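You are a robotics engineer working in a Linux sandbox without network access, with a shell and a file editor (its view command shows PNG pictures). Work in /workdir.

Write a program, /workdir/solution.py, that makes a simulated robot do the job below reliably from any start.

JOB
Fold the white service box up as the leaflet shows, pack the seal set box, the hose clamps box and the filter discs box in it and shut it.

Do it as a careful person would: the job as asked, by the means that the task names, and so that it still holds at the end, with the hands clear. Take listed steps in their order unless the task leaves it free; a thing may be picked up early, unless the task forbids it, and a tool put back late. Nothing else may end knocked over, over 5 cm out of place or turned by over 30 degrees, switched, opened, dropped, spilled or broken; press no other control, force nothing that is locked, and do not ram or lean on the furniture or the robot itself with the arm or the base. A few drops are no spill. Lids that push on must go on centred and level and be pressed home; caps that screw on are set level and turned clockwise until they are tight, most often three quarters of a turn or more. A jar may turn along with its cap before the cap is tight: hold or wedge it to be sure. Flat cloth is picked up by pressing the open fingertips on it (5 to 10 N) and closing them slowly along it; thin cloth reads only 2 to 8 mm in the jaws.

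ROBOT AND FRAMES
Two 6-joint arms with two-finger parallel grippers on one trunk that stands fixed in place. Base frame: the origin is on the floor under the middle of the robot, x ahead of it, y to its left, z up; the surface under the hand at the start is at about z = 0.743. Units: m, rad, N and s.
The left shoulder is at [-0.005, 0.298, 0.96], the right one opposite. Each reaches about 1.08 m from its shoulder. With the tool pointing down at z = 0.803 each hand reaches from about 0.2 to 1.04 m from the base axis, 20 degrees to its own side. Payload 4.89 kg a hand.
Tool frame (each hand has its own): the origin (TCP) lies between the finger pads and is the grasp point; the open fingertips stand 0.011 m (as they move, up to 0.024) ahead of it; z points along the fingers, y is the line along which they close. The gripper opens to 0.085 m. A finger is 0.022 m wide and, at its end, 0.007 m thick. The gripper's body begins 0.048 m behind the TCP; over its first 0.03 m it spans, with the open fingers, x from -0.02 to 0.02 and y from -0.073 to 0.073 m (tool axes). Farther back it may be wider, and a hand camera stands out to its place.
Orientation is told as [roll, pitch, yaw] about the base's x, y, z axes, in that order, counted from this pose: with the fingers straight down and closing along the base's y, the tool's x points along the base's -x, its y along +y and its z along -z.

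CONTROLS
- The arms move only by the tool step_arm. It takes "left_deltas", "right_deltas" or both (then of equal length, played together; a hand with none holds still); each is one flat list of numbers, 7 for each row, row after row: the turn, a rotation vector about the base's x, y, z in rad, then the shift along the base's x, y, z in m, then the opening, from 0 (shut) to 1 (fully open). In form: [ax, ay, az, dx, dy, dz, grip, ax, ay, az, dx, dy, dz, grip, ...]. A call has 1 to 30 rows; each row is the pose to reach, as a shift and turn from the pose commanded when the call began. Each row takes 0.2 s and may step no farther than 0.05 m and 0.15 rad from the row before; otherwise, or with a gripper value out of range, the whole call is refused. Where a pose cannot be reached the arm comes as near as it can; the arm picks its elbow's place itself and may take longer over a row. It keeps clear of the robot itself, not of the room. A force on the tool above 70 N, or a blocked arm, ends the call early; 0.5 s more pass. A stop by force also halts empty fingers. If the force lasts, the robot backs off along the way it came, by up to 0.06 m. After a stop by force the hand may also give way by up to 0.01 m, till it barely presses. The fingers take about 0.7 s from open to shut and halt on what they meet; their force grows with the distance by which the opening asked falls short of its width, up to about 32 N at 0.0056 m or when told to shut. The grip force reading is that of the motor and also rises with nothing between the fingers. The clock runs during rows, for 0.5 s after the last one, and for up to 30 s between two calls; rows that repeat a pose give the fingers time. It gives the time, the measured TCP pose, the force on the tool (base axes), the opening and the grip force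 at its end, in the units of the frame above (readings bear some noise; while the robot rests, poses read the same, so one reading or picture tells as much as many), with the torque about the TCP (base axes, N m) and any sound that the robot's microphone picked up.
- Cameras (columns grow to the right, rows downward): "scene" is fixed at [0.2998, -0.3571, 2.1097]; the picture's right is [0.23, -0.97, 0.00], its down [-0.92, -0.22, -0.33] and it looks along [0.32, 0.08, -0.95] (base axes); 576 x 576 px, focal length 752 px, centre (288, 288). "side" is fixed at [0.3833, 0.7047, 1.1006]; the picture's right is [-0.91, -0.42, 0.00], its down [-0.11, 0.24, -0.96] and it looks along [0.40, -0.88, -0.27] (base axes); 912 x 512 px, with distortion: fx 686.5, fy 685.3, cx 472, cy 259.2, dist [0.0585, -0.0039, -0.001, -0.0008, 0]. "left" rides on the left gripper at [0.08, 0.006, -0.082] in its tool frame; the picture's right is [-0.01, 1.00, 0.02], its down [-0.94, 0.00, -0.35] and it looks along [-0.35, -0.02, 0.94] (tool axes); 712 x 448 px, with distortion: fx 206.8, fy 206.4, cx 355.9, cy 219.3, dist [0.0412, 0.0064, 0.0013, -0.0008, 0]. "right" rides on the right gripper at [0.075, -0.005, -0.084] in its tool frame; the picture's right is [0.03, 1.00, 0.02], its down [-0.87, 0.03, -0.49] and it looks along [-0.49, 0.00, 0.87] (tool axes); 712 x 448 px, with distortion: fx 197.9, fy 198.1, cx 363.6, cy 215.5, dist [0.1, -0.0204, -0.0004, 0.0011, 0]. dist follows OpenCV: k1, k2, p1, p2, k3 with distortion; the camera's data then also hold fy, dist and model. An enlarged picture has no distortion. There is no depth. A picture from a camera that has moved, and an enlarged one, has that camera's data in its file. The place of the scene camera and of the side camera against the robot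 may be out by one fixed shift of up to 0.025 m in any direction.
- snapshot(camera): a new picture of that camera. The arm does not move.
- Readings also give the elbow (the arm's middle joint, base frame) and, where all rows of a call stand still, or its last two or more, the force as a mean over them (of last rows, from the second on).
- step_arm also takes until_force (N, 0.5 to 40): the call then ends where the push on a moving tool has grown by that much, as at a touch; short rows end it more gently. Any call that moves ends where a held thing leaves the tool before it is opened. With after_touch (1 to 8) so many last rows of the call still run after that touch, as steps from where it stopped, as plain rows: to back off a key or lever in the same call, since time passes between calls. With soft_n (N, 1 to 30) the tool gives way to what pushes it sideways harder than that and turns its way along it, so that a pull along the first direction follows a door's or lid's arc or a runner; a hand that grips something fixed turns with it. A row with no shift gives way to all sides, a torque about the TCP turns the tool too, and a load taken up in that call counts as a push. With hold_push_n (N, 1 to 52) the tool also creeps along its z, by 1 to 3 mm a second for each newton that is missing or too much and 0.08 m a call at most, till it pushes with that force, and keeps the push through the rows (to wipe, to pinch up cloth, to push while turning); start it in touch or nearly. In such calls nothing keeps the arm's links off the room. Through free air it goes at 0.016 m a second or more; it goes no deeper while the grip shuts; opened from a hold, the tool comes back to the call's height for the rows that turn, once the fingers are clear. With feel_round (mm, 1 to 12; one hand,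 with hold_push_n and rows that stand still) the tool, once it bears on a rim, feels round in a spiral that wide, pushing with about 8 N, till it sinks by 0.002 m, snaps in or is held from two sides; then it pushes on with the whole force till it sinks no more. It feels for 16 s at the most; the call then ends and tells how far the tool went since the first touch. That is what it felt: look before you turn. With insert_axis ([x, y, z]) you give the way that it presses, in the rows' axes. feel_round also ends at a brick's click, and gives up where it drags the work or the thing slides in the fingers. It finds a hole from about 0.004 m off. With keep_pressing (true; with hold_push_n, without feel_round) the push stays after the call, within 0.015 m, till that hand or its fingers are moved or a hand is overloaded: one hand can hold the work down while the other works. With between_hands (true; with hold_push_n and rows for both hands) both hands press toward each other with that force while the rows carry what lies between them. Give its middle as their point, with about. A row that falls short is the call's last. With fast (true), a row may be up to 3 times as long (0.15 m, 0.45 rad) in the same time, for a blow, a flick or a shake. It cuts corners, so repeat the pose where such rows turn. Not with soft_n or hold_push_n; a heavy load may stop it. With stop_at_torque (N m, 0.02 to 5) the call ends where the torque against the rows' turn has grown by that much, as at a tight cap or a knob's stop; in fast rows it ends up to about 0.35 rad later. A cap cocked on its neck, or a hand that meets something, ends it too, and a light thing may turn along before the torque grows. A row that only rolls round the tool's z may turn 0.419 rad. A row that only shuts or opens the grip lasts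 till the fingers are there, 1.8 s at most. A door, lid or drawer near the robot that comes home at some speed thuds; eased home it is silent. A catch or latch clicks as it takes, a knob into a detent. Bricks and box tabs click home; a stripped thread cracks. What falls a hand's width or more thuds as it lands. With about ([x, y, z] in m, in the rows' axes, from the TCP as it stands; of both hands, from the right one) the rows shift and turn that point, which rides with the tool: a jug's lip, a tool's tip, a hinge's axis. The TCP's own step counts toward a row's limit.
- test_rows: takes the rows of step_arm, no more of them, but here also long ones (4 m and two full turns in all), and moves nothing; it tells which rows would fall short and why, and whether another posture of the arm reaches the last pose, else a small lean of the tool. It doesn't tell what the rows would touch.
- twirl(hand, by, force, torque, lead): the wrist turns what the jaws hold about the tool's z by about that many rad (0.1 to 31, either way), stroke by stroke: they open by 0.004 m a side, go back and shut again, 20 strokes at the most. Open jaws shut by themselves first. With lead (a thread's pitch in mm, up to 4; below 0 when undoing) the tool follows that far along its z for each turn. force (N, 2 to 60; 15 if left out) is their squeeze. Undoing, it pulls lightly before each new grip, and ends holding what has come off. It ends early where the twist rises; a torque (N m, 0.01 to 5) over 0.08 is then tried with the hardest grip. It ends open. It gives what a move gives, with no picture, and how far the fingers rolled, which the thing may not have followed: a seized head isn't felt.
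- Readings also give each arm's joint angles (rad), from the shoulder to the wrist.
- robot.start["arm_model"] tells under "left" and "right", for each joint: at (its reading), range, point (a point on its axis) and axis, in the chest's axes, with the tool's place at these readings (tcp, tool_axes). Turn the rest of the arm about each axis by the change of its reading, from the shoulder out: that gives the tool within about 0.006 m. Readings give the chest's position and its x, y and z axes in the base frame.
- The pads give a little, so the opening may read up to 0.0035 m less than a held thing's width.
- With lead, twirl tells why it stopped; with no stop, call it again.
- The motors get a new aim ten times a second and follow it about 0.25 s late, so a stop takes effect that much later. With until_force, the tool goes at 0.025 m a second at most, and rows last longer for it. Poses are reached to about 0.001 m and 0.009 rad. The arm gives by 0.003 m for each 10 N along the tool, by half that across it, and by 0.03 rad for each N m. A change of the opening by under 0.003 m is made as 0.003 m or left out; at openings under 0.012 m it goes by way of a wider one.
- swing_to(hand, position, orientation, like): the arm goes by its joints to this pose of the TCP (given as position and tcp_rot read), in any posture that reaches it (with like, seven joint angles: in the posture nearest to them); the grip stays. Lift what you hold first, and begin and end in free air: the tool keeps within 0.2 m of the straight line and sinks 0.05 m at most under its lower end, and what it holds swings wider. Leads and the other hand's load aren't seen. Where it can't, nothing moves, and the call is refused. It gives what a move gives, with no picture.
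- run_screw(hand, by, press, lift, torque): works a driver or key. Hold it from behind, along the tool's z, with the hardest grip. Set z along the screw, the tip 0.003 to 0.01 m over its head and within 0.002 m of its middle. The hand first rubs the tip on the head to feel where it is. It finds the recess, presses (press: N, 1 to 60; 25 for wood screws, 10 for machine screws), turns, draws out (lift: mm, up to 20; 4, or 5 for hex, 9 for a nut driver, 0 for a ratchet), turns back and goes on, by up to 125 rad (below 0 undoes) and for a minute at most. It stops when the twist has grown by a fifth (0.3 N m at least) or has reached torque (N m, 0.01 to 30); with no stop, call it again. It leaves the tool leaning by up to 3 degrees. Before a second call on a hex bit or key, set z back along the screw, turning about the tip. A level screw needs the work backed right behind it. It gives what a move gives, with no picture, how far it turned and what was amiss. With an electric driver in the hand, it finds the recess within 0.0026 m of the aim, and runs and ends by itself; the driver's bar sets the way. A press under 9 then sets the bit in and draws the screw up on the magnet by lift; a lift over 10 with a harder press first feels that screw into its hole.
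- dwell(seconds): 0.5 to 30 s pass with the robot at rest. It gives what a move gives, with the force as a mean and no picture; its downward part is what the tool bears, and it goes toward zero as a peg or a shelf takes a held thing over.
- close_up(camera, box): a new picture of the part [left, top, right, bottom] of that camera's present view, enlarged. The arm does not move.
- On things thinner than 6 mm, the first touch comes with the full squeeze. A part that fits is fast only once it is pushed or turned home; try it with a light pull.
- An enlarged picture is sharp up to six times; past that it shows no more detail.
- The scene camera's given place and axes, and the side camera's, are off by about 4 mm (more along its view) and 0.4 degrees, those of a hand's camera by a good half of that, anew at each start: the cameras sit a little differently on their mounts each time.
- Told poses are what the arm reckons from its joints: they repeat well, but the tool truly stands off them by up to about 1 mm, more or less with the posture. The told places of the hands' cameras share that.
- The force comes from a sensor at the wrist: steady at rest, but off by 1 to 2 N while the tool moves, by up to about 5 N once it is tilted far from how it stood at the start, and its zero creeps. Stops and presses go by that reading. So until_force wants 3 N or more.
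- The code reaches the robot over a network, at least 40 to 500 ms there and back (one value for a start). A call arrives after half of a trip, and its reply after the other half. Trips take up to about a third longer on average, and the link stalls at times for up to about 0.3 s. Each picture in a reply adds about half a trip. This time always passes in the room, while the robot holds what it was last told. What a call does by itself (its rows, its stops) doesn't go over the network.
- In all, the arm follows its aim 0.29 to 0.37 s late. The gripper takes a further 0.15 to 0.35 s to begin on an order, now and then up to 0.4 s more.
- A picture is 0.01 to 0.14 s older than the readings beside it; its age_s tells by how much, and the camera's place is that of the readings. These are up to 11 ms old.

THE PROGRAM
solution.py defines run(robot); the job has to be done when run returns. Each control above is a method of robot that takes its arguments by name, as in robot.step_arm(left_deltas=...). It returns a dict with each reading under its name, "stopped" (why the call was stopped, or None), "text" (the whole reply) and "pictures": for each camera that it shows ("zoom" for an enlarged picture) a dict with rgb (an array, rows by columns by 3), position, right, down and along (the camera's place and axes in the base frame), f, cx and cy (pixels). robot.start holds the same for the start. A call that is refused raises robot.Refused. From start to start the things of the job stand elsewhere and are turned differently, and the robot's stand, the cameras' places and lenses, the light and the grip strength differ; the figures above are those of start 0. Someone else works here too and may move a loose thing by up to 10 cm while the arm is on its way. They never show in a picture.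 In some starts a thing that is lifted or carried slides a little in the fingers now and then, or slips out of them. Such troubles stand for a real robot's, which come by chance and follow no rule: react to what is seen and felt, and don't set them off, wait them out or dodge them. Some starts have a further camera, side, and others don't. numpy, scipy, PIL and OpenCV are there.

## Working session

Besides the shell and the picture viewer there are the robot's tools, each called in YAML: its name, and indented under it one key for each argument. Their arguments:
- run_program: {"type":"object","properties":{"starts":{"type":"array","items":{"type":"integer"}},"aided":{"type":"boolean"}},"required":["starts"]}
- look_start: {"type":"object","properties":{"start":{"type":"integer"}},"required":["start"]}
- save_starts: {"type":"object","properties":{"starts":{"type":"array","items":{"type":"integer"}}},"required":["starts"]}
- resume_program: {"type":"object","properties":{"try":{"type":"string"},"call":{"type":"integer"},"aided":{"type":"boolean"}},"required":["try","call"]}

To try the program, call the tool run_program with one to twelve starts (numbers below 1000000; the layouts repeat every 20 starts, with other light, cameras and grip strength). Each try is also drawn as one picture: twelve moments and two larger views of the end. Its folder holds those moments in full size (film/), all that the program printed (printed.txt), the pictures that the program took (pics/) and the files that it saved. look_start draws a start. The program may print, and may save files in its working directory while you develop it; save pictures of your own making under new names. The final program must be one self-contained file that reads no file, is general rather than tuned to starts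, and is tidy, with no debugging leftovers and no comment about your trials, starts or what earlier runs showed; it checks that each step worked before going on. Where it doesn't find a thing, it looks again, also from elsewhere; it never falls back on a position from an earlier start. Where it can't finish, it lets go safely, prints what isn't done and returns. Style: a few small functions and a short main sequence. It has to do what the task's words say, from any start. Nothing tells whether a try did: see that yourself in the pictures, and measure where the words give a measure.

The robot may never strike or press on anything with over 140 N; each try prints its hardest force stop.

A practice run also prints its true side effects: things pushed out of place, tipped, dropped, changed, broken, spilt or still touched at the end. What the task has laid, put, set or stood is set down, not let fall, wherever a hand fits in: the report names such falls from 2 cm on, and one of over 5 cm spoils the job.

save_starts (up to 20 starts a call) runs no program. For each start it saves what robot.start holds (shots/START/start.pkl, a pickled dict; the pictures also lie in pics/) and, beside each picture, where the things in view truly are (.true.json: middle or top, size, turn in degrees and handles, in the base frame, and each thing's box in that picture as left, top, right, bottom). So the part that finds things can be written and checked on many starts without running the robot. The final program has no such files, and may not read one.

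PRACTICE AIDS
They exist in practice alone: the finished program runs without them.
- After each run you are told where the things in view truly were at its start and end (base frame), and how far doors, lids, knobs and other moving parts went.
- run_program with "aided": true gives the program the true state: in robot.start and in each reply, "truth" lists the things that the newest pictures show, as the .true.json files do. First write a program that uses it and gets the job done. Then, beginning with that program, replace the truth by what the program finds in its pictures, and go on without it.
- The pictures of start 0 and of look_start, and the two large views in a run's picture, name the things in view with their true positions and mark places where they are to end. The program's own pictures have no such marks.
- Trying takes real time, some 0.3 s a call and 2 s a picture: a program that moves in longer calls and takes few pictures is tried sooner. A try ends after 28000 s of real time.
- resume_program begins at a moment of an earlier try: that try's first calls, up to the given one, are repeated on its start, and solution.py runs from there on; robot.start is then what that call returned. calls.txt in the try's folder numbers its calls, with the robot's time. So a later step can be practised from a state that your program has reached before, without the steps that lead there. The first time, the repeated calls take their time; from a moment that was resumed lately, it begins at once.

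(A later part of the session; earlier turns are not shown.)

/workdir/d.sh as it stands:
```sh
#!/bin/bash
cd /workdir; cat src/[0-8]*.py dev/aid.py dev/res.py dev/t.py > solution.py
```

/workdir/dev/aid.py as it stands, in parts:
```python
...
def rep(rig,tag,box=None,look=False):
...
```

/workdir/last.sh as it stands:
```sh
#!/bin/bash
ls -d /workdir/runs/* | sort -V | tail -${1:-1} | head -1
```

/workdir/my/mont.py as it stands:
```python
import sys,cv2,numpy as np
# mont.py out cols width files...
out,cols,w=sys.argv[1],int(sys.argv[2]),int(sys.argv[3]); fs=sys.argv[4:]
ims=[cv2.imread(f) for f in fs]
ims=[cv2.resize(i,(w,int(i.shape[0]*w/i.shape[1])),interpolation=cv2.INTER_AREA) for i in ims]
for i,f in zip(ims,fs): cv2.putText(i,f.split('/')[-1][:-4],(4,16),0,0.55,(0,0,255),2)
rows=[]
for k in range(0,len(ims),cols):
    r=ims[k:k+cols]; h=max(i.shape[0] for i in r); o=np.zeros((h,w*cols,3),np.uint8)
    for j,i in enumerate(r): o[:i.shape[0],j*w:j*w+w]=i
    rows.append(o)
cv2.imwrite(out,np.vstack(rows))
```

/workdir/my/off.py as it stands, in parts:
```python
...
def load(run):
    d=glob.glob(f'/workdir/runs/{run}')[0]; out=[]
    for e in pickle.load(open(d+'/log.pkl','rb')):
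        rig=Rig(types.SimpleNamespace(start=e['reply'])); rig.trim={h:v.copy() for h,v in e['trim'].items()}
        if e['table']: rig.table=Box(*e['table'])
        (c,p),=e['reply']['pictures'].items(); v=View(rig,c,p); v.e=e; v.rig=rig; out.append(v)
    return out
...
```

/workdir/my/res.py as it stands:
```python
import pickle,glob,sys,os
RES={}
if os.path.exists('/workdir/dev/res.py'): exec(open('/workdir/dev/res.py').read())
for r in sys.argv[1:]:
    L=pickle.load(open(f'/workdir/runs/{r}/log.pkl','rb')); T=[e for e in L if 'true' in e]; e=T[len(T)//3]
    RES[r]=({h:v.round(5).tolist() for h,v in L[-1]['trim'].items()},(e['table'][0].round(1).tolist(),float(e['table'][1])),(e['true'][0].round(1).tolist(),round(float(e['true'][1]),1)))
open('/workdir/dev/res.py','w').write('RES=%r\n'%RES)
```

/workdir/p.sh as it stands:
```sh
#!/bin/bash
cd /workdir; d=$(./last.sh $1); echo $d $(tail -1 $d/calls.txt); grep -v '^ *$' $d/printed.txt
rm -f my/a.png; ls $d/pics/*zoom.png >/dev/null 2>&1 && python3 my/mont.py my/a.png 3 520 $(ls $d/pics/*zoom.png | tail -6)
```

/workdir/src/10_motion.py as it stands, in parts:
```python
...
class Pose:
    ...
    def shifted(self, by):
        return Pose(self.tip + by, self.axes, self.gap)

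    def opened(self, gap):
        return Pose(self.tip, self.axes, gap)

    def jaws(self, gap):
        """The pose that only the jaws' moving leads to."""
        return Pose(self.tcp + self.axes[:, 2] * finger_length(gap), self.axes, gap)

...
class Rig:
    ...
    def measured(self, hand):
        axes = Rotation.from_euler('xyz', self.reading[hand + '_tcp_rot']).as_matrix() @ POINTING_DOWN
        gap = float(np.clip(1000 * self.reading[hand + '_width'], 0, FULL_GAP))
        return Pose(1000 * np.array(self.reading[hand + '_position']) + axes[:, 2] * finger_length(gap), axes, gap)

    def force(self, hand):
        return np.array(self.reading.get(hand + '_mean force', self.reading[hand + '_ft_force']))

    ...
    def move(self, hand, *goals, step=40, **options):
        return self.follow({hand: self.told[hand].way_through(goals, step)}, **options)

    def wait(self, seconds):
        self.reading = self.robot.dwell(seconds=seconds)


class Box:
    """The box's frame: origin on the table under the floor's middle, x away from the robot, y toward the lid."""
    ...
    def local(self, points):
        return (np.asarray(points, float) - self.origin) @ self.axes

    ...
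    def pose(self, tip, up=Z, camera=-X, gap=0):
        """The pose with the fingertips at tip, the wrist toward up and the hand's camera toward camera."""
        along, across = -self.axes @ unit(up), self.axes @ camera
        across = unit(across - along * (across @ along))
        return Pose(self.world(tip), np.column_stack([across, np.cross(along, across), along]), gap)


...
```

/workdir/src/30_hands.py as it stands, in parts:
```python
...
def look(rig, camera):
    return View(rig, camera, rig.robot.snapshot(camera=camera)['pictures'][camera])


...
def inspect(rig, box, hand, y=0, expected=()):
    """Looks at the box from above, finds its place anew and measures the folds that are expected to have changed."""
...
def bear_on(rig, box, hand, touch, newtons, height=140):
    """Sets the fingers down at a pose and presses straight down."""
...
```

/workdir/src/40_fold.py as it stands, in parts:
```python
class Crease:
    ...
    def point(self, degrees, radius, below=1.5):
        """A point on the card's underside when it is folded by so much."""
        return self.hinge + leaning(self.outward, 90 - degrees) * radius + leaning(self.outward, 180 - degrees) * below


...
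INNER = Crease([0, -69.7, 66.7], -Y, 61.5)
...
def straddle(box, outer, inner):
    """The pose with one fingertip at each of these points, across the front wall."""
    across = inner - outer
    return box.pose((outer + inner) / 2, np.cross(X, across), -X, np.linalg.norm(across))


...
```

resume_program:
  try: "051_start31"
  call: 225
  aided: true

```text
start 31: the program ran to its end; ended at 754 s after 31 calls; force stops 0; side effects: kit seals is still touched; picture: runs/052_start31/film.png
truly, at the start (base frame, m): white service box middle [0.69, 0.122, 0.745], turned -8.0 degrees; seal set box middle [0.711, -0.23, 0.753], turned -87.0 degrees; white service box inside top [0.691, 0.123, 0.746], turned -8.0 degrees; hose clamps box middle [0.804, -0.129, 0.753], turned -159.0 degrees; filter discs box middle [0.865, -0.046, 0.752], turned 101.0 degrees; white service box left back ear middle [0.583, 0.241, 0.745], turned to 0.0 degrees (shut 90.0, open 0.0); white service box left side middle [0.568, 0.14, 0.745], turned to -0.0 degrees (shut 90.0, open 0.0); white service box left lid wing middle [0.611, 0.352, 0.745], turned to 0.0 degrees (shut 90.0, open 0.0); white service box left front ear middle [0.553, 0.038, 0.745], turned to -0.0 degrees (shut 90.0, open 0.0); white service box inner wall middle [0.664, -0.057, 0.745], turned to -0.0 degrees (shut 90.0, open 0.0); white service box back wall middle [0.706, 0.23, 0.745], turned to -0.0 degrees (shut 90.0, open 0.0); white service box wall top middle [0.669, -0.022, 0.745], turned to -0.0 degrees (shut 90.0, open 0.0); white service box lid middle [0.721, 0.333, 0.745], turned to -0.0 degrees (shut 90.0, open 0.0); white service box front wall middle [0.675, 0.013, 0.745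], turned to -0.0 degrees (shut 90.0, open 0.0)
truly, at the end (base frame, m): white service box middle [0.587, 0.13, 0.745], turned 11.0 degrees; seal set box middle [0.711, -0.231, 0.753], turned -87.0 degrees; white service box inside top [0.587, 0.131, 0.746], turned 11.0 degrees; hose clamps box middle [0.804, -0.129, 0.753], turned -159.0 degrees; filter discs box middle [0.865, -0.046, 0.752], turned 101.0 degrees; white service box lid flap middle [0.54, 0.379, 0.878], turned to 62.2 degrees (shut 90.0, open 0.0); white service box lid middle [0.551, 0.321, 0.813], turned to 4.2 degrees (shut 90.0, open 0.0); white service box right lid wing middle [0.636, 0.327, 0.835], turned to 95.4 degrees (shut 90.0, open 0.0); white service box left lid wing middle [0.47, 0.296, 0.835], turned to 96.2 degrees (shut 90.0, open 0.0); white service box right front ear middle [0.662, 0.069, 0.778], turned to 89.6 degrees (shut 90.0, open 0.0); white service box front wall middle [0.601, 0.054, 0.777], turned to 89.6 degrees (shut 90.0, open 0.0); white service box wall top middle [0.601, 0.057, 0.81], turned to 89.4 degrees (shut 90.0, open 0.0); white service box inner wall middle [0.6, 0.061, 0.778], turned to 90.0 degrees (shut 90.0, open 0.0); white service box left front ear middle [0.54, 0.046, 0.777], turned to 89.6 degrees (shut 90.0, open 0.0); white service box back wall middle [0.568, 0.233, 0.76], turned to 27.7 degrees (shut 90.0, open 0.0); white service box right side middle [0.678, 0.147, 0.777], turned to 89.2 degrees (shut 90.0, open 0.0)
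truly, parts that move: white service box left back ear turns from 90 (shut) to 0 (open) degrees: 0 at the start, -35.9 to 159.8 on the way, 92.6 at the end; white service box left side turns from 90 (shut) to 0 (open) degrees: -0 at the start, -0 to 149 on the way, 89.6 at the end; white service box left lid wing turns from 90 (shut) to 0 (open) degrees: 0 at the start, 0 to 163.3 on the way, 96.2 at the end; white service box left front ear turns from 90 (shut) to 0 (open) degrees: -0 at the start, -36 to 159.6 on the way, 89.6 at the end; white service box inner wall turns from 90 (shut) to 0 (open) degrees: -0 at the start, -0.2 to 105.3 on the way, 90 at the end; white service box back wall turns from 90 (shut) to 0 (open) degrees: -0 at the start, -0 to 86 on the way, 27.7 at the end; white service box wall top turns from 90 (shut) to 0 (open) degrees: -0 at the start, -0.5 to 97.2 on the way, 89.4 at the end; white service box lid turns from 90 (shut) to 0 (open) degrees: -0 at the start, -0 to 6 on the way, 4.2 at the end
```

```bash
cd /workdir && ./p.sh 60 | cut -c1-260
```

```text
/workdir/runs/011_start16 63 174.4 s step_arm
s FR [-0.6 -1.8  0.4] [159.2 -32.1  12.3]  t=69.2 {'right side': 20.8} [([0.553, 0.045, 0.75], 5.0, 0)]
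60 FR [ 1.9 -2.4 -1.5] [119.8 -32.6  47.3]  t=72.6 {'right side': 61.6} [([0.553, 0.044, 0.75], 5.0, 0)]
   back FR [-1.3 -1.2  0. ] [144.7 -32.7   4.5]  t=75.6 {'right side': 29.2} [([0.553, 0.044, 0.75], 5.0, 0)]
75 FR [ 2.2 -2.1 -3.5] [106.9 -32.5  52.8]  t=78.6 {'right side': 74.5} [([0.553, 0.044, 0.75], 4.0, 1)]
   back FR [-0.9 -1.2  0.2] [142.9 -32.1  18.9]  t=81.6 {'right side': 36.1} [([0.553, 0.044, 0.75], 4.0, 0)]
90 FR [ 1.9 -1.4 -1.6] [ 92.9 -32.3  55.1]  t=84.5 {'right side': 89.5} [([0.553, 0.044, 0.75], 4.0, 0)]
   back FR [-1.2 -1.3 -0.1] [136.3 -32.1  31.4]  t=87.5 {'right side': 44.2} [([0.553, 0.044, 0.75], 4.0, 0)]
   wait FR [-1.4 -1.2 -0.1] [136.3 -32.1  31.4]  t=91.3 {'right side': 44.2} [([0.553, 0.044, 0.75], 4.0, 0)]
   wait FR [-1.4 -1.   0.3] [136.2 -32.1  31.4]  t=112.2 {'right side': 44.2} [([0.553, 0.044, 0.75], 4.0, 0)]
100 FR [ 2.2 -0.5 -2. ] [ 83.1 -32.2  54.8]  t=115.2 {'right side': 99.4} [([0.553, 0.044, 0.75], 4.0, 0)]
   back FR [-0.1 -0.5  0.4] [130.3 -32.4  38.8]  t=118.2 {'right side': 50.0} [([0.553, 0.044, 0.75], 4.0, 0)]
110 FR [ 2.2 -1.5 -1.4] [ 74.2 -32.   52.8]  t=121.2 {'right side': 109.0} [([0.553, 0.044, 0.75], 4.0, 0)]
   back FR [-1.1 -1.3 -0.2] [122.9 -32.8  44.6]  t=124.1 {'right side': 58.0} [([0.553, 0.044, 0.75], 4.0, 0)]
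120 FR [ 1.5 -0.5  0.8] [ 66.  -31.7  49.4]  t=127.1 {'right side': 118.2} [([0.553, 0.044, 0.75], 4.0, 0)]
   back FR [-1.2 -1.4 -0.5] [115.2 -32.2  49.3]  t=130.1 {'right side': 66.0} [([0.553, 0.044, 0.75], 4.0, 0)]
   wait FR [-1.1 -1.3 -0.7] [115.2 -32.1  49.3]  t=134.0 {'right side': 66.0} [([0.553, 0.044, 0.75], 4.0, 0)]
   wait FR [-1.  -1.  -0.9] [115.2 -32.1  49.3]  t=154.8 {'right side': 66.0} [([0.553, 0.044, 0.75], 4.0, 0)]
130 FR [0.5 0.9 1.5] [ 58.4 -32.2  44.4]  t=157.9 {'right side': 127.8} [([0.553, 0.044, 0.75], 4.0, 0)]
   back FR [-0.5 -1.7 -0.4] [106.4 -32.3  52.9]  t=160.8 {'right side': 75.2} [([0.553, 0.044, 0.75], 4.0, 0)]
140 FR [3.4 0.2 3.7] [ 52.2 -31.8  39.1]  t=163.8 {'right side': 136.4, 'right front ear': -3.0, 'right back ear': -3.0} [([0.553, 0.044, 0.75], 4.0, 0)]
   back FR [-0.8 -0.6  0.1] [ 97.1 -32.6  54.6]  t=166.9 {'right side': 84.8, 'right front ear': -1.2, 'right back ear': -1.2} [([0.553, 0.044, 0.75], 4.0, 0)]
150 FR [4.7 0.2 7.5] [ 48.4 -31.8  34.9]  t=169.9 {'right side': 141.9, 'right front ear': -13.2, 'right back ear': -13.1} [([0.553, 0.044, 0.75], 4.0, 0)]
   back FR [-0.6 -1.2  0.3] [ 87.8 -32.4  55.1]  t=172.8 {'right side': 94.5, 'right front ear': -4.0, 'right back ear': -4.0} [([0.553, 0.044, 0.75], 4.0, 0)]
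.344, 0.0, 0.072, 0.895, 1.415, -1.318]
right_elbow: [0.4421, -0.259, 1.0562]
right hand out of reach, approached as far as the arm can: row 3 (row 3: joint 3 at its end (1 is at the shoulder); short by 0.007 m and 0.017 rad)
right joints allow a turn about the tool's z of: [4.363, -1.745]
chest position: [-0.0003, 0.0, 0.9599]
chest axes: [[1.0, 0.0, 0.0003], [0.0, 1.0, 0.0], [-0.0003, 0.0, 1.0]] None ['stopped', 'text', 'clock', 'left_position', 'left_tcp_rot', 'left_ft_force', 'left_still pressing with', 'left_ft_torque', 'left_width', 'left_gripper_force', 'left_joint angles', 'l
```

```bash
cd /workdir && cat p.sh; cat runs/052_start31/printed.txt | cut -c1-260 | head -40
```

```text
#!/bin/bash
cd /workdir; d=$(./last.sh $1); echo $d $(tail -1 $d/calls.txt); grep -v '^ *$' $d/printed.txt
rm -f my/a.png; ls $d/pics/*zoom.png >/dev/null 2>&1 && python3 my/mont.py my/a.png 3 520 $(ls $d/pics/*zoom.png | tail -6)
65.3 {'name': 'seal set box', 'centre': [0.711, -0.23, 0.753], 'size': [0.074, 0.049, 0.019], 'yaw': -87.0, 'tilt': 0, 'foot_top_z': [0.743, 0.763]}
51.5 (0.0512, 0.0) 0.0512 0.1 [ 0.3 -0.8  0.4] 698.8
51.1 (0.0512, 0.0) 0.0512 0.0 [ 0.3 -0.7  0.4] 702.6
50.7 (0.0503, 0.1) 0.0503 0.1 [ 0.3 -0.7  0.4] 706.4
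50.3 (0.0503, 0.0) 0.0503 0.1 [ 0.3 -0.8  0.4] 710.7
49.9 (0.05, 0.0) 0.05 0.0 [ 0.3 -0.8  0.4] 714.5
49.5 (0.05, 0.1) 0.05 0.1 [ 0.3 -0.9  0.4] 718.3
49.1 (0.0496, 0.1) 0.0496 0.0 [ 0.4 -0.8  0.4] 722.1
48.7 (0.0491, 2.6) 0.0491 2.7 [ 0.4 -0.8  0.5] 726.0
48.3 (0.0491, 3.5) 0.0491 3.6 [ 0.4 -0.8  0.5] 729.8
47.9 (0.0488, 6.2) 0.0488 6.2 [ 0.4 -0.8  0.7] 733.6
47.5 (0.0488, 7.4) 0.0488 7.3 [ 0.4 -0.8  0.7] 737.4
   ! 23 stopped in row 2 (right hand): the held thing left the tool; the commanded pose is now the measured one
47.1 (0.0571, 0.1) 0.0473 1.0 [ 0.7 -0.9  0.6] 741.4
46.7 (0.0473, 1.1) 0.0473 1.2 [ 0.8 -0.8  0.4] 745.3
46.3 (0.0467, 2.9) 0.0467 3.4 [ 0.8 -0.8  0.7] 749.1
45.9 (0.0467, 3.7) 0.0467 4.3 [ 0.8 -0.8  0.7] 753.1
clock: 753.1
left_position: [0.516, 0.5186, 0.9958]
left_tcp_rot: [-0.262, 0.005, 0.185]
left_ft_force: [0.9, 0.2, 1.3]
left_mean force: [1.08, -0.03, 1.44]
left_ft_torque: [0.02, 0.08, -0.04]
left_width: 0.0
left_gripper_force: 55.5
left_joint angles: [-0.632, -0.023, 0.0, 1.969, 1.826, 1.339, -0.461]
left_elbow: [0.0559, 0.408, 1.385]
right_position: [0.7109, -0.2284, 0.7683]
right_tcp_rot: [0.0, 0.263, 1.628]
right_ft_force: [0.8, -0.7, 0.8]
right_mean force: [0.83, -0.81, 0.69]
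right_ft_torque: [0.12, 0.13, -0.05]
right_width: 0.0467
right_gripper_force: 4.3
right_joint angles: [0.182, 0.757, 0.0, 1.55, 2.274, 1.833, -1.443]
right_elbow: [0.346, -0.3611, 1.2689]
chest position: [0.0, -0.0001, 0.9599]
chest axes: [[1.0, 0.0, 0.0], [0.0, 1.0, 0.0], [0.0, 0.0, 1.0]]
[31] END t=753 FL [ 1.1 -0.   1.4] FR [ 0.8 -0.8  0.7] sR=89 efL=90 efR=90 fw=90 wt=89 iw=90 bw=28 lid=4 wL=96 wR=95 flap=62 B=([0.587, 0.13, 0.745], 11.0, 0)
                                                                                                                                                                                                                                                                    
```

```bash
cd /workdir && cat > last.sh <<'E'
#!/bin/bash
ls -d /workdir/runs/* | sort | tail -${1:-1} | head -1
E
cat > p.sh <<'E'
#!/bin/bash
cd /workdir; d=$(./last.sh $1); echo $d $(tail -1 $d/calls.txt); grep -v '^ *$' $d/printed.txt
E
cat > dev/t.py <<'E'
def trial(rig):
    p=rig.told['right']
    def go(q):
        rig.move('right',q)
        a=(rig.reading['right_width'],rig.reading['right_gripper_force'],rig.reading['clock'])
        rig.wait(1)
        print(round(q.gap,1),a,rig.reading['right_width'],rig.reading['right_gripper_force'],rig.force('right'))
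    for g in (62,58.8,55.6,52.4,65): go(p.jaws(g))
    for g in (62,58.8,55.6,52.4,65): go(p.opened(g))
    print('A')
    for g in (51.1,47.9,65): go(p.jaws(g))
    print('B')
    for g in (51.1,47.9,65): go(p.opened(g))
E
./d.sh
```

```text
(no output)
```

resume_program:
  try: "051_start31"
  call: 225

```text
start 31: the program ran to its end; ended at 753 s after 33 calls; force stops 0; side effects: kit seals broken; the hand isn't clear of kit seals; picture: runs/053_start31/film.png
truly, at the start (base frame, m): white service box middle [0.69, 0.122, 0.745], turned -8.0 degrees; seal set box middle [0.711, -0.23, 0.753], turned -87.0 degrees; white service box inside top [0.691, 0.123, 0.746], turned -8.0 degrees; hose clamps box middle [0.804, -0.129, 0.753], turned -159.0 degrees; filter discs box middle [0.865, -0.046, 0.752], turned 101.0 degrees; white service box left back ear middle [0.583, 0.241, 0.745], turned to 0.0 degrees (shut 90.0, open 0.0); white service box left side middle [0.568, 0.14, 0.745], turned to -0.0 degrees (shut 90.0, open 0.0); white service box left lid wing middle [0.611, 0.352, 0.745], turned to 0.0 degrees (shut 90.0, open 0.0); white service box left front ear middle [0.553, 0.038, 0.745], turned to -0.0 degrees (shut 90.0, open 0.0); white service box inner wall middle [0.664, -0.057, 0.745], turned to -0.0 degrees (shut 90.0, open 0.0); white service box back wall middle [0.706, 0.23, 0.745], turned to -0.0 degrees (shut 90.0, open 0.0); white service box wall top middle [0.669, -0.022, 0.745], turned to -0.0 degrees (shut 90.0, open 0.0); white service box lid middle [0.721, 0.333, 0.745], turned to -0.0 degrees (shut 90.0, open 0.0); white service box front wall middle [0.675, 0.013, 0.745], turned to -0.0 degrees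 (shut 90.0, open 0.0)
truly, at the end (base frame, m): white service box middle [0.587, 0.13, 0.745], turned 11.0 degrees; seal set box middle [0.711, -0.23, 0.753], turned -87.0 degrees; white service box inside top [0.587, 0.131, 0.746], turned 11.0 degrees; hose clamps box middle [0.804, -0.129, 0.753], turned -159.0 degrees; filter discs box middle [0.865, -0.046, 0.752], turned 101.0 degrees; white service box lid flap middle [0.54, 0.379, 0.878], turned to 62.2 degrees (shut 90.0, open 0.0); white service box lid middle [0.551, 0.321, 0.813], turned to 4.2 degrees (shut 90.0, open 0.0); white service box right lid wing middle [0.636, 0.327, 0.835], turned to 95.4 degrees (shut 90.0, open 0.0); white service box left lid wing middle [0.47, 0.296, 0.835], turned to 96.2 degrees (shut 90.0, open 0.0); white service box right front ear middle [0.662, 0.069, 0.778], turned to 89.6 degrees (shut 90.0, open 0.0); white service box front wall middle [0.601, 0.054, 0.777], turned to 89.6 degrees (shut 90.0, open 0.0); white service box wall top middle [0.601, 0.057, 0.81], turned to 89.4 degrees (shut 90.0, open 0.0); white service box inner wall middle [0.6, 0.061, 0.778], turned to 90.0 degrees (shut 90.0, open 0.0); white service box left front ear middle [0.54, 0.046, 0.777], turned to 89.6 degrees (shut 90.0, open 0.0); white service box back wall middle [0.568, 0.233, 0.76], turned to 27.7 degrees (shut 90.0, open 0.0); white service box right side middle [0.678, 0.147, 0.777], turned to 89.2 degrees (shut 90.0, open 0.0)
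truly, parts that move: white service box left back ear turns from 90 (shut) to 0 (open) degrees: 0 at the start, 0 to 0 on the way, 0 at the end; white service box left side turns from 90 (shut) to 0 (open) degrees: -0 at the start, -0 to -0 on the way, -0 at the end; white service box left lid wing turns from 90 (shut) to 0 (open) degrees: 0 at the start, 0 to 96.2 on the way, 96.2 at the end; white service box left front ear turns from 90 (shut) to 0 (open) degrees: -0 at the start, -0 to 89.6 on the way, 89.6 at the end; white service box inner wall turns from 90 (shut) to 0 (open) degrees: -0 at the start, -0 to 90 on the way, 90 at the end; white service box back wall turns from 90 (shut) to 0 (open) degrees: -0 at the start, -0 to 27.7 on the way, 27.7 at the end; white service box wall top turns from 90 (shut) to 0 (open) degrees: -0 at the start, -0 to 89.4 on the way, 89.4 at the end; white service box lid turns from 90 (shut) to 0 (open) degrees: -0 at the start, -0 to 4.2 on the way, 4.2 at the end
```

```bash
cd /workdir && ./p.sh | cut -c1-260
```

```text
/workdir/runs/053_start31 258 752.8 s snapshot
62 (0.0624, 0.1, 697.0) 0.0624 0.0 [ 0.3 -0.7  0.6]
58.8 (0.0592, 0.1, 700.6) 0.0592 0.1 [ 0.3 -0.7  0.6]
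55.6 (0.0553, 0.0, 704.2) 0.0553 0.2 [ 0.3 -0.7  0.6]
52.4 (0.0524, 0.1, 707.8) 0.0524 0.1 [ 0.3 -0.8  0.6]
65 (0.0653, 0.1, 711.2) 0.0653 0.0 [ 0.3 -0.8  0.6]
62 (0.0624, 0.0, 714.8) 0.0624 0.1 [ 0.6 -0.4 -0.1]
58.8 (0.0592, 0.0, 718.4) 0.0592 0.0 [ 0.7 -0.5 -0.1]
55.6 (0.0553, 0.0, 722.1) 0.0553 0.1 [ 1.  -0.2  0.9]
52.4 (0.0524, 0.1, 725.7) 0.0524 0.1 [ 1.  -0.6  0.7]
65 (0.0653, 0.1, 729.3) 0.0653 0.1 [ 0.9 -0.3  0.5]
A
51.1 (0.0512, 0.1, 732.7) 0.0512 0.0 [ 0.9 -0.3  0.6]
   ! 23 heard: crack
47.9 (0.0488, 0.1, 736.3) 0.0491 0.0 [ 0.5 -0.1  0.8]
65 (0.0653, 0.0, 739.8) 0.0653 0.1 [ 0.5 -0.1  0.8]
B
51.1 (0.0512, 0.0, 743.4) 0.0512 0.0 [ 0.5 -0.4  0.7]
47.9 (0.0479, 0.1, 747.0) 0.0479 0.0 [ 1.1 -0.4  0.6]
65 (0.0653, 0.1, 750.6) 0.0653 0.1 [ 0.4 -0.7  0.5]
```

```bash
cd /workdir; for d in runs/04[3-9]* runs/050*; do grep -H "\] level\|\] 250\|\] 18 \|\] 10 \|\] shut\|\] later\|\] pressed\|click\|inner " $d/printed.txt | cut -c6-190 | sed 's/.printed.txt//; s/B=.*//'; done | tail -70
```

```text
044_start6:[3] pressed t=604 FL [-0.9 -0.6 -0.7] FR [-0.1 -0.6  0.7] sL=89 sR=89 ebL=94 ebR=92 fw=90 wt=90 iw=89 bw=28 lid=6 wL=94 wR=94 
046_start15:[115] level t=368 FL [ 1.5 -3.1  2.8] FR [-1.7  2.6 30. ] sL=87 sR=87 efL=97 efR=96 fw=91 wt=73 iw=18
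046_start15:[116] 250 t=374 FL [-0.8 -0.6  1.4] FR [-1.8  1.8 29.9] sL=88 sR=88 efL=90 efR=90 fw=89 wt=79 iw=79
046_start15:[118] shut 9.2 t=378 FL [-0.8 -2.2  1.7] FR [-1.1  1.9 30. ] fw=90 wt=71 iw=109
046_start15:[119] later 9.2 t=383 FL [-0.8 -2.3  1.6] FR [-1.5  2.2 30. ] 
046_start15:   ! 123 heard: click, click
046_start15:[124] pressed t=395 FL [-3.3  1.2 24.8] FR [-0.2  0.9 28.8] sL=89 sR=89 wt=83 iw=97
046_start16:[113] level t=374 FL [-0.8  0.7 32.5] FR [ 1.  -5.2  5.4] efL=98 efR=98 fw=91 wt=63 iw=29
046_start16:[114] 250 t=380 FL [-0.4  0.6 32. ] FR [ 0.9 -1.6  4.8] sL=87 sR=87 efL=90 efR=90 fw=89 wt=57 iw=101
046_start16:[116] shut 9.299999999999999 t=384 FL [-0.6  0.8 32.3] FR [ 3.2 -2.7  2.3] sL=88 sR=88 fw=90 wt=62 iw=118
046_start16:[117] later 9.299999999999999 t=389 FL [-0.6  0.8 32.3] FR [ 2.7 -2.7  1.8] 
046_start16:[123] pressed t=402 FL [ 0.6  0.2 30.7] FR [-1.6 -1.3 27.2] sL=90 sR=90 efL=91 efR=92 fw=54 wt=36 iw=83 
048_start16:[58] level t=384 FL [-0.8 -0.3 32.2] FR [ 1.4 -1.5  2.3] efR=93 fw=90 wt=80 iw=8
048_start16:[59] 250 t=390 FL [-0.2 -0.2 31.4] FR [-0.4 -0.4  3.2] sR=90 efL=92 efR=92 wt=98 iw=60
048_start16:[60] 18 t=392 FL [-0.5 -0.6 32.1] FR [-0.   2.8  0.2] efL=90 efR=90 fw=89 wt=82 iw=85
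048_start16:   ! 61 heard: click, click
048_start16:[61] 10 t=397 FL [-0.7 -1.5  3.9] FR [-0.1  0.6  0.6] fw=90 wt=81 iw=100
048_start16:[62] shut 9.299999999999999 t=398 FL [-0.6 -1.9  3.5] FR [ 0.4 -0.4  0.7] 
048_start16:[63] later 9.299999999999999 t=403 FL [-1.2 -0.1  6.1] FR [ 0.9 -0.9  2.7] 
048_start16:[69] pressed t=416 FL [ 0.4 -1.2  4.7] FR [-1.8 -1.1 27.6] wt=91 iw=88
```

```bash
cd /workdir
python3 - <<'E'
import pickle
for r in ('051_start30',):
    L=pickle.load(open(f'runs/{r}/log.pkl','rb'))
    for e in L:
        if 'est' in e and 130<e['n']<150: print(e['n'],e['est'][0].tolist(),e['est'][1],e['true'][0],e['true'][1])
E
grep -n "level\|blank\|goal" runs/051_start30/printed.txt | head
```

```text
139 [598.6359391836595, 85.5043106449702, 738.7139482625512] 0.47501405869137775 [599.06250074  85.86293188 738.56679382] 0.5641974990268397
149 [598.4343941049793, 85.04994030109188, 738.7139482625512] 0.4339317936742152 [599.15622125  85.5091566  738.44757196] 0.5235062413742168
1:blank [0.59, 0.58, 0.59]
4:goal [ 120. -430.    0.] [ 93.5  77.5 119.7  45.   60.  194.1 336.2 315.4]
5:level [np.float64(737.5139122834166), np.float64(738.4139482625512)]
37:[141] level t=443 FL [-2.2  1.5 32.2] FR [-0.2 -1.8  2. ] iw=9
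```

```bash
cd /workdir && cat > dev/t.py <<'E'
def trial(rig):
    box=Box([598.636,85.504,738.714],0.475); hand='right'; outer=np.array([0,-78.5,14])
    rig.told[hand]=straddle(box, outer, INNER.point(250, 56))
    def r(t): rep(rig,'%s gap %.1f grip %.0f'%(t,rig.measured(hand).gap,rig.reading['right_gripper_force']),box)
    look(rig,'right')
    for g in (28,24,20,17,14,10,0):
        rig.move(hand, straddle(box, outer + Z * 2, outer + Z * 2 + Y * max(g,10)).jaws(g), step=1.5); r(g)
    rig.wait(4); r('w')
    rig.move(hand, rig.told[hand].shifted(-Z*4), step=1); r('down')
    rig.move(hand, rig.told[hand].jaws(50)); r('open')
    bear_on(rig, box, hand, box.pose([0, -72, 68], Z, -Y), 28, 100); r('pressed'); print(box.local(rig.measured(hand).tip))
    rig.wait(3); r('w')
    inspect(rig, box, hand, -40, {'front': 90, 'top': 90, 'inner': 90})
E
./d.sh
```

```text
(no output)
```

resume_program:
  try: "051_start30"
  call: 142
  aided: true

```text
start 30: the program ran to its end; ended at 492 s after 19 calls; force stops 0; side effects: kit pack is still touched; picture: runs/054_start30/film.png
truly, at the start (base frame, m): white service box middle [0.613, -0.114, 0.74], turned -22.0 degrees; seal set box middle [0.791, -0.306, 0.747], turned -178.0 degrees; white service box inside top [0.614, -0.113, 0.741], turned -22.0 degrees; hose clamps box middle [0.858, -0.426, 0.747], turned -174.0 degrees; filter discs box middle [0.665, -0.498, 0.747], turned 36.0 degrees; white service box left back ear middle [0.538, 0.028, 0.74], turned to 0.0 degrees (shut 90.0, open 0.0); white service box left lid wing middle [0.593, 0.129, 0.74], turned to 0.0 degrees (shut 90.0, open 0.0); white service box back wall middle [0.655, -0.013, 0.74], turned to -0.0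 degrees (shut 90.0, open 0.0); white service box left side middle [0.499, -0.067, 0.74], turned to -0.0 degrees (shut 90.0, open 0.0); white service box lid middle [0.695, 0.083, 0.74], turned to -0.0 degrees (shut 90.0, open 0.0); white service box inner wall middle [0.544, -0.281, 0.74], turned to -0.0 degrees (shut 90.0, open 0.0); white service box lid flap middle [0.733, 0.175, 0.74], turned to -0.0 degrees (shut 90.0, open 0.0); white service box wall top middle [0.558, -0.248, 0.74], turned to -0.0 degrees (shut 90.0, open 0.0); white service box left front ear middle [0.46, -0.162, 0.74], turned to -0.0 degrees (shut 90.0, open 0.0); white service box right back ear middle [0.767, -0.067, 0.74], turned to 0.0 degrees (shut 90.0, open 0.0); white service box right lid wing middle [0.799, 0.043, 0.74], turned to 0.0 degrees (shut 90.0, open 0.0)
truly, at the end (base frame, m): white service box middle [0.599, 0.085, 0.74], turned 1.0 degrees; seal set box middle [0.791, -0.306, 0.747], turned -178.0 degrees; white service box inside top [0.599, 0.087, 0.741], turned 1.0 degrees; hose clamps box middle [0.858, -0.426, 0.747], turned -174.0 degrees; filter discs box middle [0.665, -0.498, 0.747], turned 36.0 degrees; white service box right back ear middle [0.661, 0.157, 0.773], turned to 94.2 degrees (shut 90.0, open 0.0); white service box left back ear middle [0.536, 0.156, 0.772], turned to 93.5 degrees (shut 90.0, open 0.0); white service box back wall middle [0.598, 0.195, 0.74], turned to 0.0 degrees (shut 90.0, open 0.0); white service box right side middle [0.691, 0.086, 0.773], turned to 89.7 degrees (shut 90.0, open 0.0); white service box left side middle [0.508, 0.085, 0.773], turned to 89.9 degrees (shut 90.0, open 0.0); white service box inner wall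 middle [0.6, 0.016, 0.773], turned to 91.0 degrees (shut 90.0, open 0.0); white service box front wall middle [0.6, 0.009, 0.773], turned to 89.6 degrees (shut 90.0, open 0.0); white service box wall top middle [0.6, 0.012, 0.805], turned to 88.4 degrees (shut 90.0, open 0.0); white service box right front ear middle [0.662, 0.013, 0.773], turned to 89.6 degrees (shut 90.0, open 0.0); white service box left front ear middle [0.538, 0.011, 0.772], turned to 89.6 degrees (shut 90.0, open 0.0); white service box lid middle [0.597, 0.299, 0.74], turned to -0.0 degrees (shut 90.0, open 0.0)
truly, parts that move: white service box left back ear turns from 90 (shut) to 0 (open) degrees: 0 at the start, -45.6 to 160.6 on the way, 93.5 at the end; white service box left lid wing turns from 90 (shut) to 0 (open) degrees: 0 at the start, 0 to 0 on the way, 0 at the end; white service box back wall turns from 90 (shut) to 0 (open) degrees: -0 at the start, -0 to -0 on the way, 0 at the end; white service box left side turns from 90 (shut) to 0 (open) degrees: -0 at the start, -0 to 151.4 on the way, 89.9 at the end; white service box lid turns from 90 (shut) to 0 (open) degrees: -0 at the start, -0 to -0 on the way, -0 at the end; white service box inner wall turns from 90 (shut) to 0 (open) degrees: -0 at the start, -0.3 to 109.7 on the way, 91 at the end; white service box lid flap turns from 90 (shut) to 0 (open) degrees: -0 at the start, -0 to -0 on the way, 0 at the end; white service box wall top turns from 90 (shut) to 0 (open) degrees: -0 at the start, -0.7 to 96.9 on the way, 88.4 at the end
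```

```bash
cd /workdir && ./p.sh | cut -c1-200
```

```text
/workdir/runs/054_start30 161 491.5 s snapshot
[2] 28 gap 28.8 grip 1 t=450 FL [-2.1  1.1 31.9] FR [ 0.1  3.  -0.7] sL=90 sR=90 efL=90 efR=90 ebL=94 ebR=94 fw=89 wt=97 iw=62 B=([0.599, 0.086, 0.74], 1.0, 0)
[3] 24 gap 25.6 grip 7 t=452 FL [-2.1  1.  32.1] FR [-1.   5.5 -0.2] wt=96 iw=66
[4] 20 gap 23.6 grip 23 t=454 FL [-2.1  0.8 32. ] FR [0.3 5.6 0.4] wt=90 iw=74
[5] 17 gap 22.0 grip 28 t=456 FL [-2.   0.7 31.9] FR [2.2 8.3 0.4] wt=86 iw=81
[6] 14 gap 19.6 grip 43 t=458 FL [-2.5  0.5 32.3] FR [2.7 9.  0. ] wt=80 iw=88
[7] 10 gap 14.8 grip 31 t=460 FL [-1.8  0.  31.4] FR [ 0.6  7.3 -0.1] fw=90 wt=72 iw=102
[8] 0 gap 9.2 grip 55 t=462 FL [-1.8  0.5 31.9] FR [-1.3  3.6  2.2] wt=70 iw=110 B=([0.599, 0.085, 0.74], 1.0, 0)
[9] w gap 9.2 grip 55 t=467 FL [-1.8  0.5 31.9] FR [-1.4 -0.9  2.9] wt=71 iw=109
[10] down gap 9.2 grip 55 t=468 FL [-1.1  0.2 31.1] FR [-5.  -2.1  8.2] 
[11] open gap 49.7 grip 0 t=471 FL [-2.   0.5 32.1] FR [-0.5  0.1  0.4] wt=75 iw=105
   ! 13 heard: click, click
[15] pressed gap 0.0 grip 44 t=481 FL [-0.8  0.3 31.4] FR [-2.4 -0.3 24.5] wt=88 iw=91
[ -0.2 -70.8  67.5]
[16] w gap 0.0 grip 45 t=485 FL [-0.9  0.4 31. ] FR [-2.6 -0.4 24.5] 
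[18] look fit 0.54 moved [-1.8  2. ] err [-2.3  2.1] -0.1 front 88/90 top 97/88 inner 91/91
[19] END t=490 FL [-1.9  0.4 31.9] FR [-0.3  0.1  0.1] 
```

```bash
cd /workdir && cat > dev/t.py <<'E'
def trial(rig):
    box=Box([598.636,85.504,738.714],0.475); hand='right'; outer=np.array([0,-78.5,14])
    rig.told[hand]=straddle(box, outer, INNER.point(250, 56))
    def r(t): rep(rig,'%s gap %.1f grip %.0f'%(t,rig.measured(hand).gap,rig.reading['right_gripper_force']),box)
    look(rig,'right')
    for g in (28,24,20,17,14,10,0):
        z=np.interp(g,[14,28],[7,0])
        rig.move(hand, straddle(box, outer + Z * z, outer + Z * z + Y * max(g,10)).jaws(g), step=1.5); r(g)
    rig.move(hand, rig.told[hand].shifted(-Z*8), step=1); r('down')
    rig.move(hand, rig.told[hand].jaws(10)); r('10')
    rig.move(hand, rig.told[hand].shifted(-Z*3), step=1); r('down')
    rig.move(hand, rig.told[hand].jaws(50)); r('open')
    bear_on(rig, box, hand, box.pose([0, -72, 68], Z, -Y), 28, 100); r('pressed'); print(box.local(rig.measured(hand).tip))
    inspect(rig, box, hand, -40, {'front': 90, 'top': 90, 'inner': 90})
E
./d.sh
```

```text
(no output)
```

resume_program:
  try: "051_start30"
  call: 142
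  aided: true

```text
start 30: the program ran to its end; ended at 489 s after 20 calls; force stops 0; side effects: kit pack is still touched; picture: runs/055_start30/film.png
truly, at the start (base frame, m): white service box middle [0.613, -0.114, 0.74], turned -22.0 degrees; seal set box middle [0.791, -0.306, 0.747], turned -178.0 degrees; white service box inside top [0.614, -0.113, 0.741], turned -22.0 degrees; hose clamps box middle [0.858, -0.426, 0.747], turned -174.0 degrees; filter discs box middle [0.665, -0.498, 0.747], turned 36.0 degrees; white service box left back ear middle [0.538, 0.028, 0.74], turned to 0.0 degrees (shut 90.0, open 0.0); white service box left lid wing middle [0.593, 0.129, 0.74], turned to 0.0 degrees (shut 90.0, open 0.0); white service box back wall middle [0.655, -0.013, 0.74], turned to -0.0 degrees (shut 90.0, open 0.0); white service box left side middle [0.499, -0.067, 0.74], turned to -0.0 degrees (shut 90.0, open 0.0); white service box lid middle [0.695, 0.083, 0.74], turned to -0.0 degrees (shut 90.0, open 0.0); white service box inner wall middle [0.544, -0.281, 0.74], turned to -0.0 degrees (shut 90.0, open 0.0); white service box lid flap middle [0.733, 0.175, 0.74], turned to -0.0 degrees (shut 90.0, open 0.0); white service box wall top middle [0.558, -0.248, 0.74], turned to -0.0 degrees (shut 90.0, open 0.0); white service box left front ear middle [0.46, -0.162, 0.74], turned to -0.0 degrees (shut 90.0, open 0.0); white service box right back ear middle [0.767, -0.067, 0.74], turned to 0.0 degrees (shut 90.0, open 0.0); white service box right lid wing middle [0.799, 0.043, 0.74], turned to 0.0 degrees (shut 90.0, open 0.0)
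truly, at the end (base frame, m): white service box middle [0.599, 0.085, 0.74], turned 0.0 degrees; seal set box middle [0.791, -0.306, 0.747], turned -178.0 degrees; white service box inside top [0.599, 0.087, 0.741], turned 0.0 degrees; hose clamps box middle [0.858, -0.426, 0.747], turned -174.0 degrees; filter discs box middle [0.665, -0.498, 0.747], turned 36.0 degrees; white service box left back ear middle [0.537, 0.156, 0.772], turned to 93.4 degrees (shut 90.0, open 0.0); white service box right back ear middle [0.661, 0.156, 0.772], turned to 94.2 degrees (shut 90.0, open 0.0); white service box back wall middle [0.599, 0.194, 0.74], turned to 0.0 degrees (shut 90.0, open 0.0); white service box left side middle [0.508, 0.085, 0.773], turned to 89.9 degrees (shut 90.0, open 0.0); white service box right side middle [0.691, 0.085, 0.773], turned to 89.8 degrees (shut 90.0, open 0.0); white service box inner wall middle [0.599, 0.015, 0.773], turned to 88.9 degrees (shut 90.0, open 0.0); white service box front wall middle [0.599, 0.008, 0.773], turned to 89.6 degrees (shut 90.0, open 0.0); white service box wall top middle [0.599, 0.012, 0.805], turned to 90.5 degrees (shut 90.0, open 0.0); white service box left front ear middle [0.537, 0.012, 0.772], turned to 89.6 degrees (shut 90.0, open 0.0); white service box right front ear middle [0.661, 0.012, 0.772], turned to 89.6 degrees (shut 90.0, open 0.0); white service box lid middle [0.598, 0.298, 0.74], turned to -0.0 degrees (shut 90.0, open 0.0)
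truly, parts that move: white service box left back ear turns from 90 (shut) to 0 (open) degrees: 0 at the start, 0 to 93.5 on the way, 93.4 at the end; white service box left lid wing turns from 90 (shut) to 0 (open) degrees: 0 at the start, 0 to 0 on the way, 0 at the end; white service box back wall turns from 90 (shut) to 0 (open) degrees: -0 at the start, -0 to -0 on the way, 0 at the end; white service box left side turns from 90 (shut) to 0 (open) degrees: -0 at the start, -0 to 90 on the way, 89.9 at the end; white service box lid turns from 90 (shut) to 0 (open) degrees: -0 at the start, -0 to -0 on the way, -0 at the end; white service box inner wall turns from 90 (shut) to 0 (open) degrees: -0 at the start, -0 to 100.4 on the way, 88.9 at the end; white service box lid flap turns from 90 (shut) to 0 (open) degrees: -0 at the start, -0 to -0 on the way, -0 at the end; white service box wall top turns from 90 (shut) to 0 (open) degrees: -0 at the start, -0 to 96.9 on the way, 90.5 at the end
```

```bash
cd /workdir && ./p.sh | cut -c1-200
```

```text
/workdir/runs/055_start30 162 488.7 s snapshot
[2] 28 gap 28.8 grip 1 t=450 FL [-1.7  0.8 31.4] FR [-0.3  1.5  1.8] sL=90 sR=90 efL=90 efR=90 ebL=94 ebR=94 fw=89 wt=97 iw=62 B=([0.599, 0.086, 0.74], 1.0, 0)
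[3] 24 gap 25.6 grip 8 t=452 FL [-2.   0.8 32.2] FR [ 0.4  3.5 -0.3] wt=96 iw=66
[4] 20 gap 23.2 grip 17 t=454 FL [-1.9  0.6 32.2] FR [ 0.9  6.6 -1.9] wt=89 iw=76
[5] 17 gap 20.3 grip 22 t=455 FL [-2.5  0.5 32.5] FR [ 3.5  8.5 -6.4] wt=82 iw=86
[6] 14 gap 16.4 grip 12 t=457 FL [-2.5  0.  31.9] FR [ 2.3  7.4 -8.8] wt=74 iw=98 B=([0.599, 0.085, 0.74], 0.0, 0)
   ! 7 stopped in row 2 (right hand): the held thing left the tool; the commanded pose is now the measured one
[7] 10 gap 10.4 grip 1 t=460 FL [-1.2  0.1  2.1] FR [-0.1  0.8 -0.1] fw=90 wt=79 iw=100
   ! 8 heard: click, click
[8] 0 gap 9.2 grip 55 t=462 FL [-3.5  2.4  6.2] FR [ 0.8 -1.3  5.7] wt=80
[9] down gap 9.2 grip 55 t=465 FL [-1.9  1.2  3.3] FR [-4.4 -3.8 21.3] 
[10] 10 gap 10.4 grip 0 t=468 FL [-2.3  0.8  3.4] FR [-0.1 -0.2  0.5] ebL=93 iw=99
[11] down gap 10.4 grip 2 t=469 FL [-2.2  0.9  3.1] FR [-0.1 -0.2  2.9] wt=82 iw=98
[12] open gap 50.0 grip 0 t=471 FL [-2.3  0.8  3.4] FR [-0.4 -0.1  0.8] 
[17] pressed gap 0.0 grip 45 t=483 FL [-0.3  0.7  2.1] FR [-2.8 -0.1 27. ] wt=90 iw=89
[  0.1 -71.   67.2]
[19] look fit 0.54 moved [-2.1  1.8] err [-2.6  2. ] -0.1 front 87/90 top 97/90 inner 91/89
[20] END t=487 FL [-2.2  0.7  3.4] FR [-0.3 -0.  -0.1] 
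```

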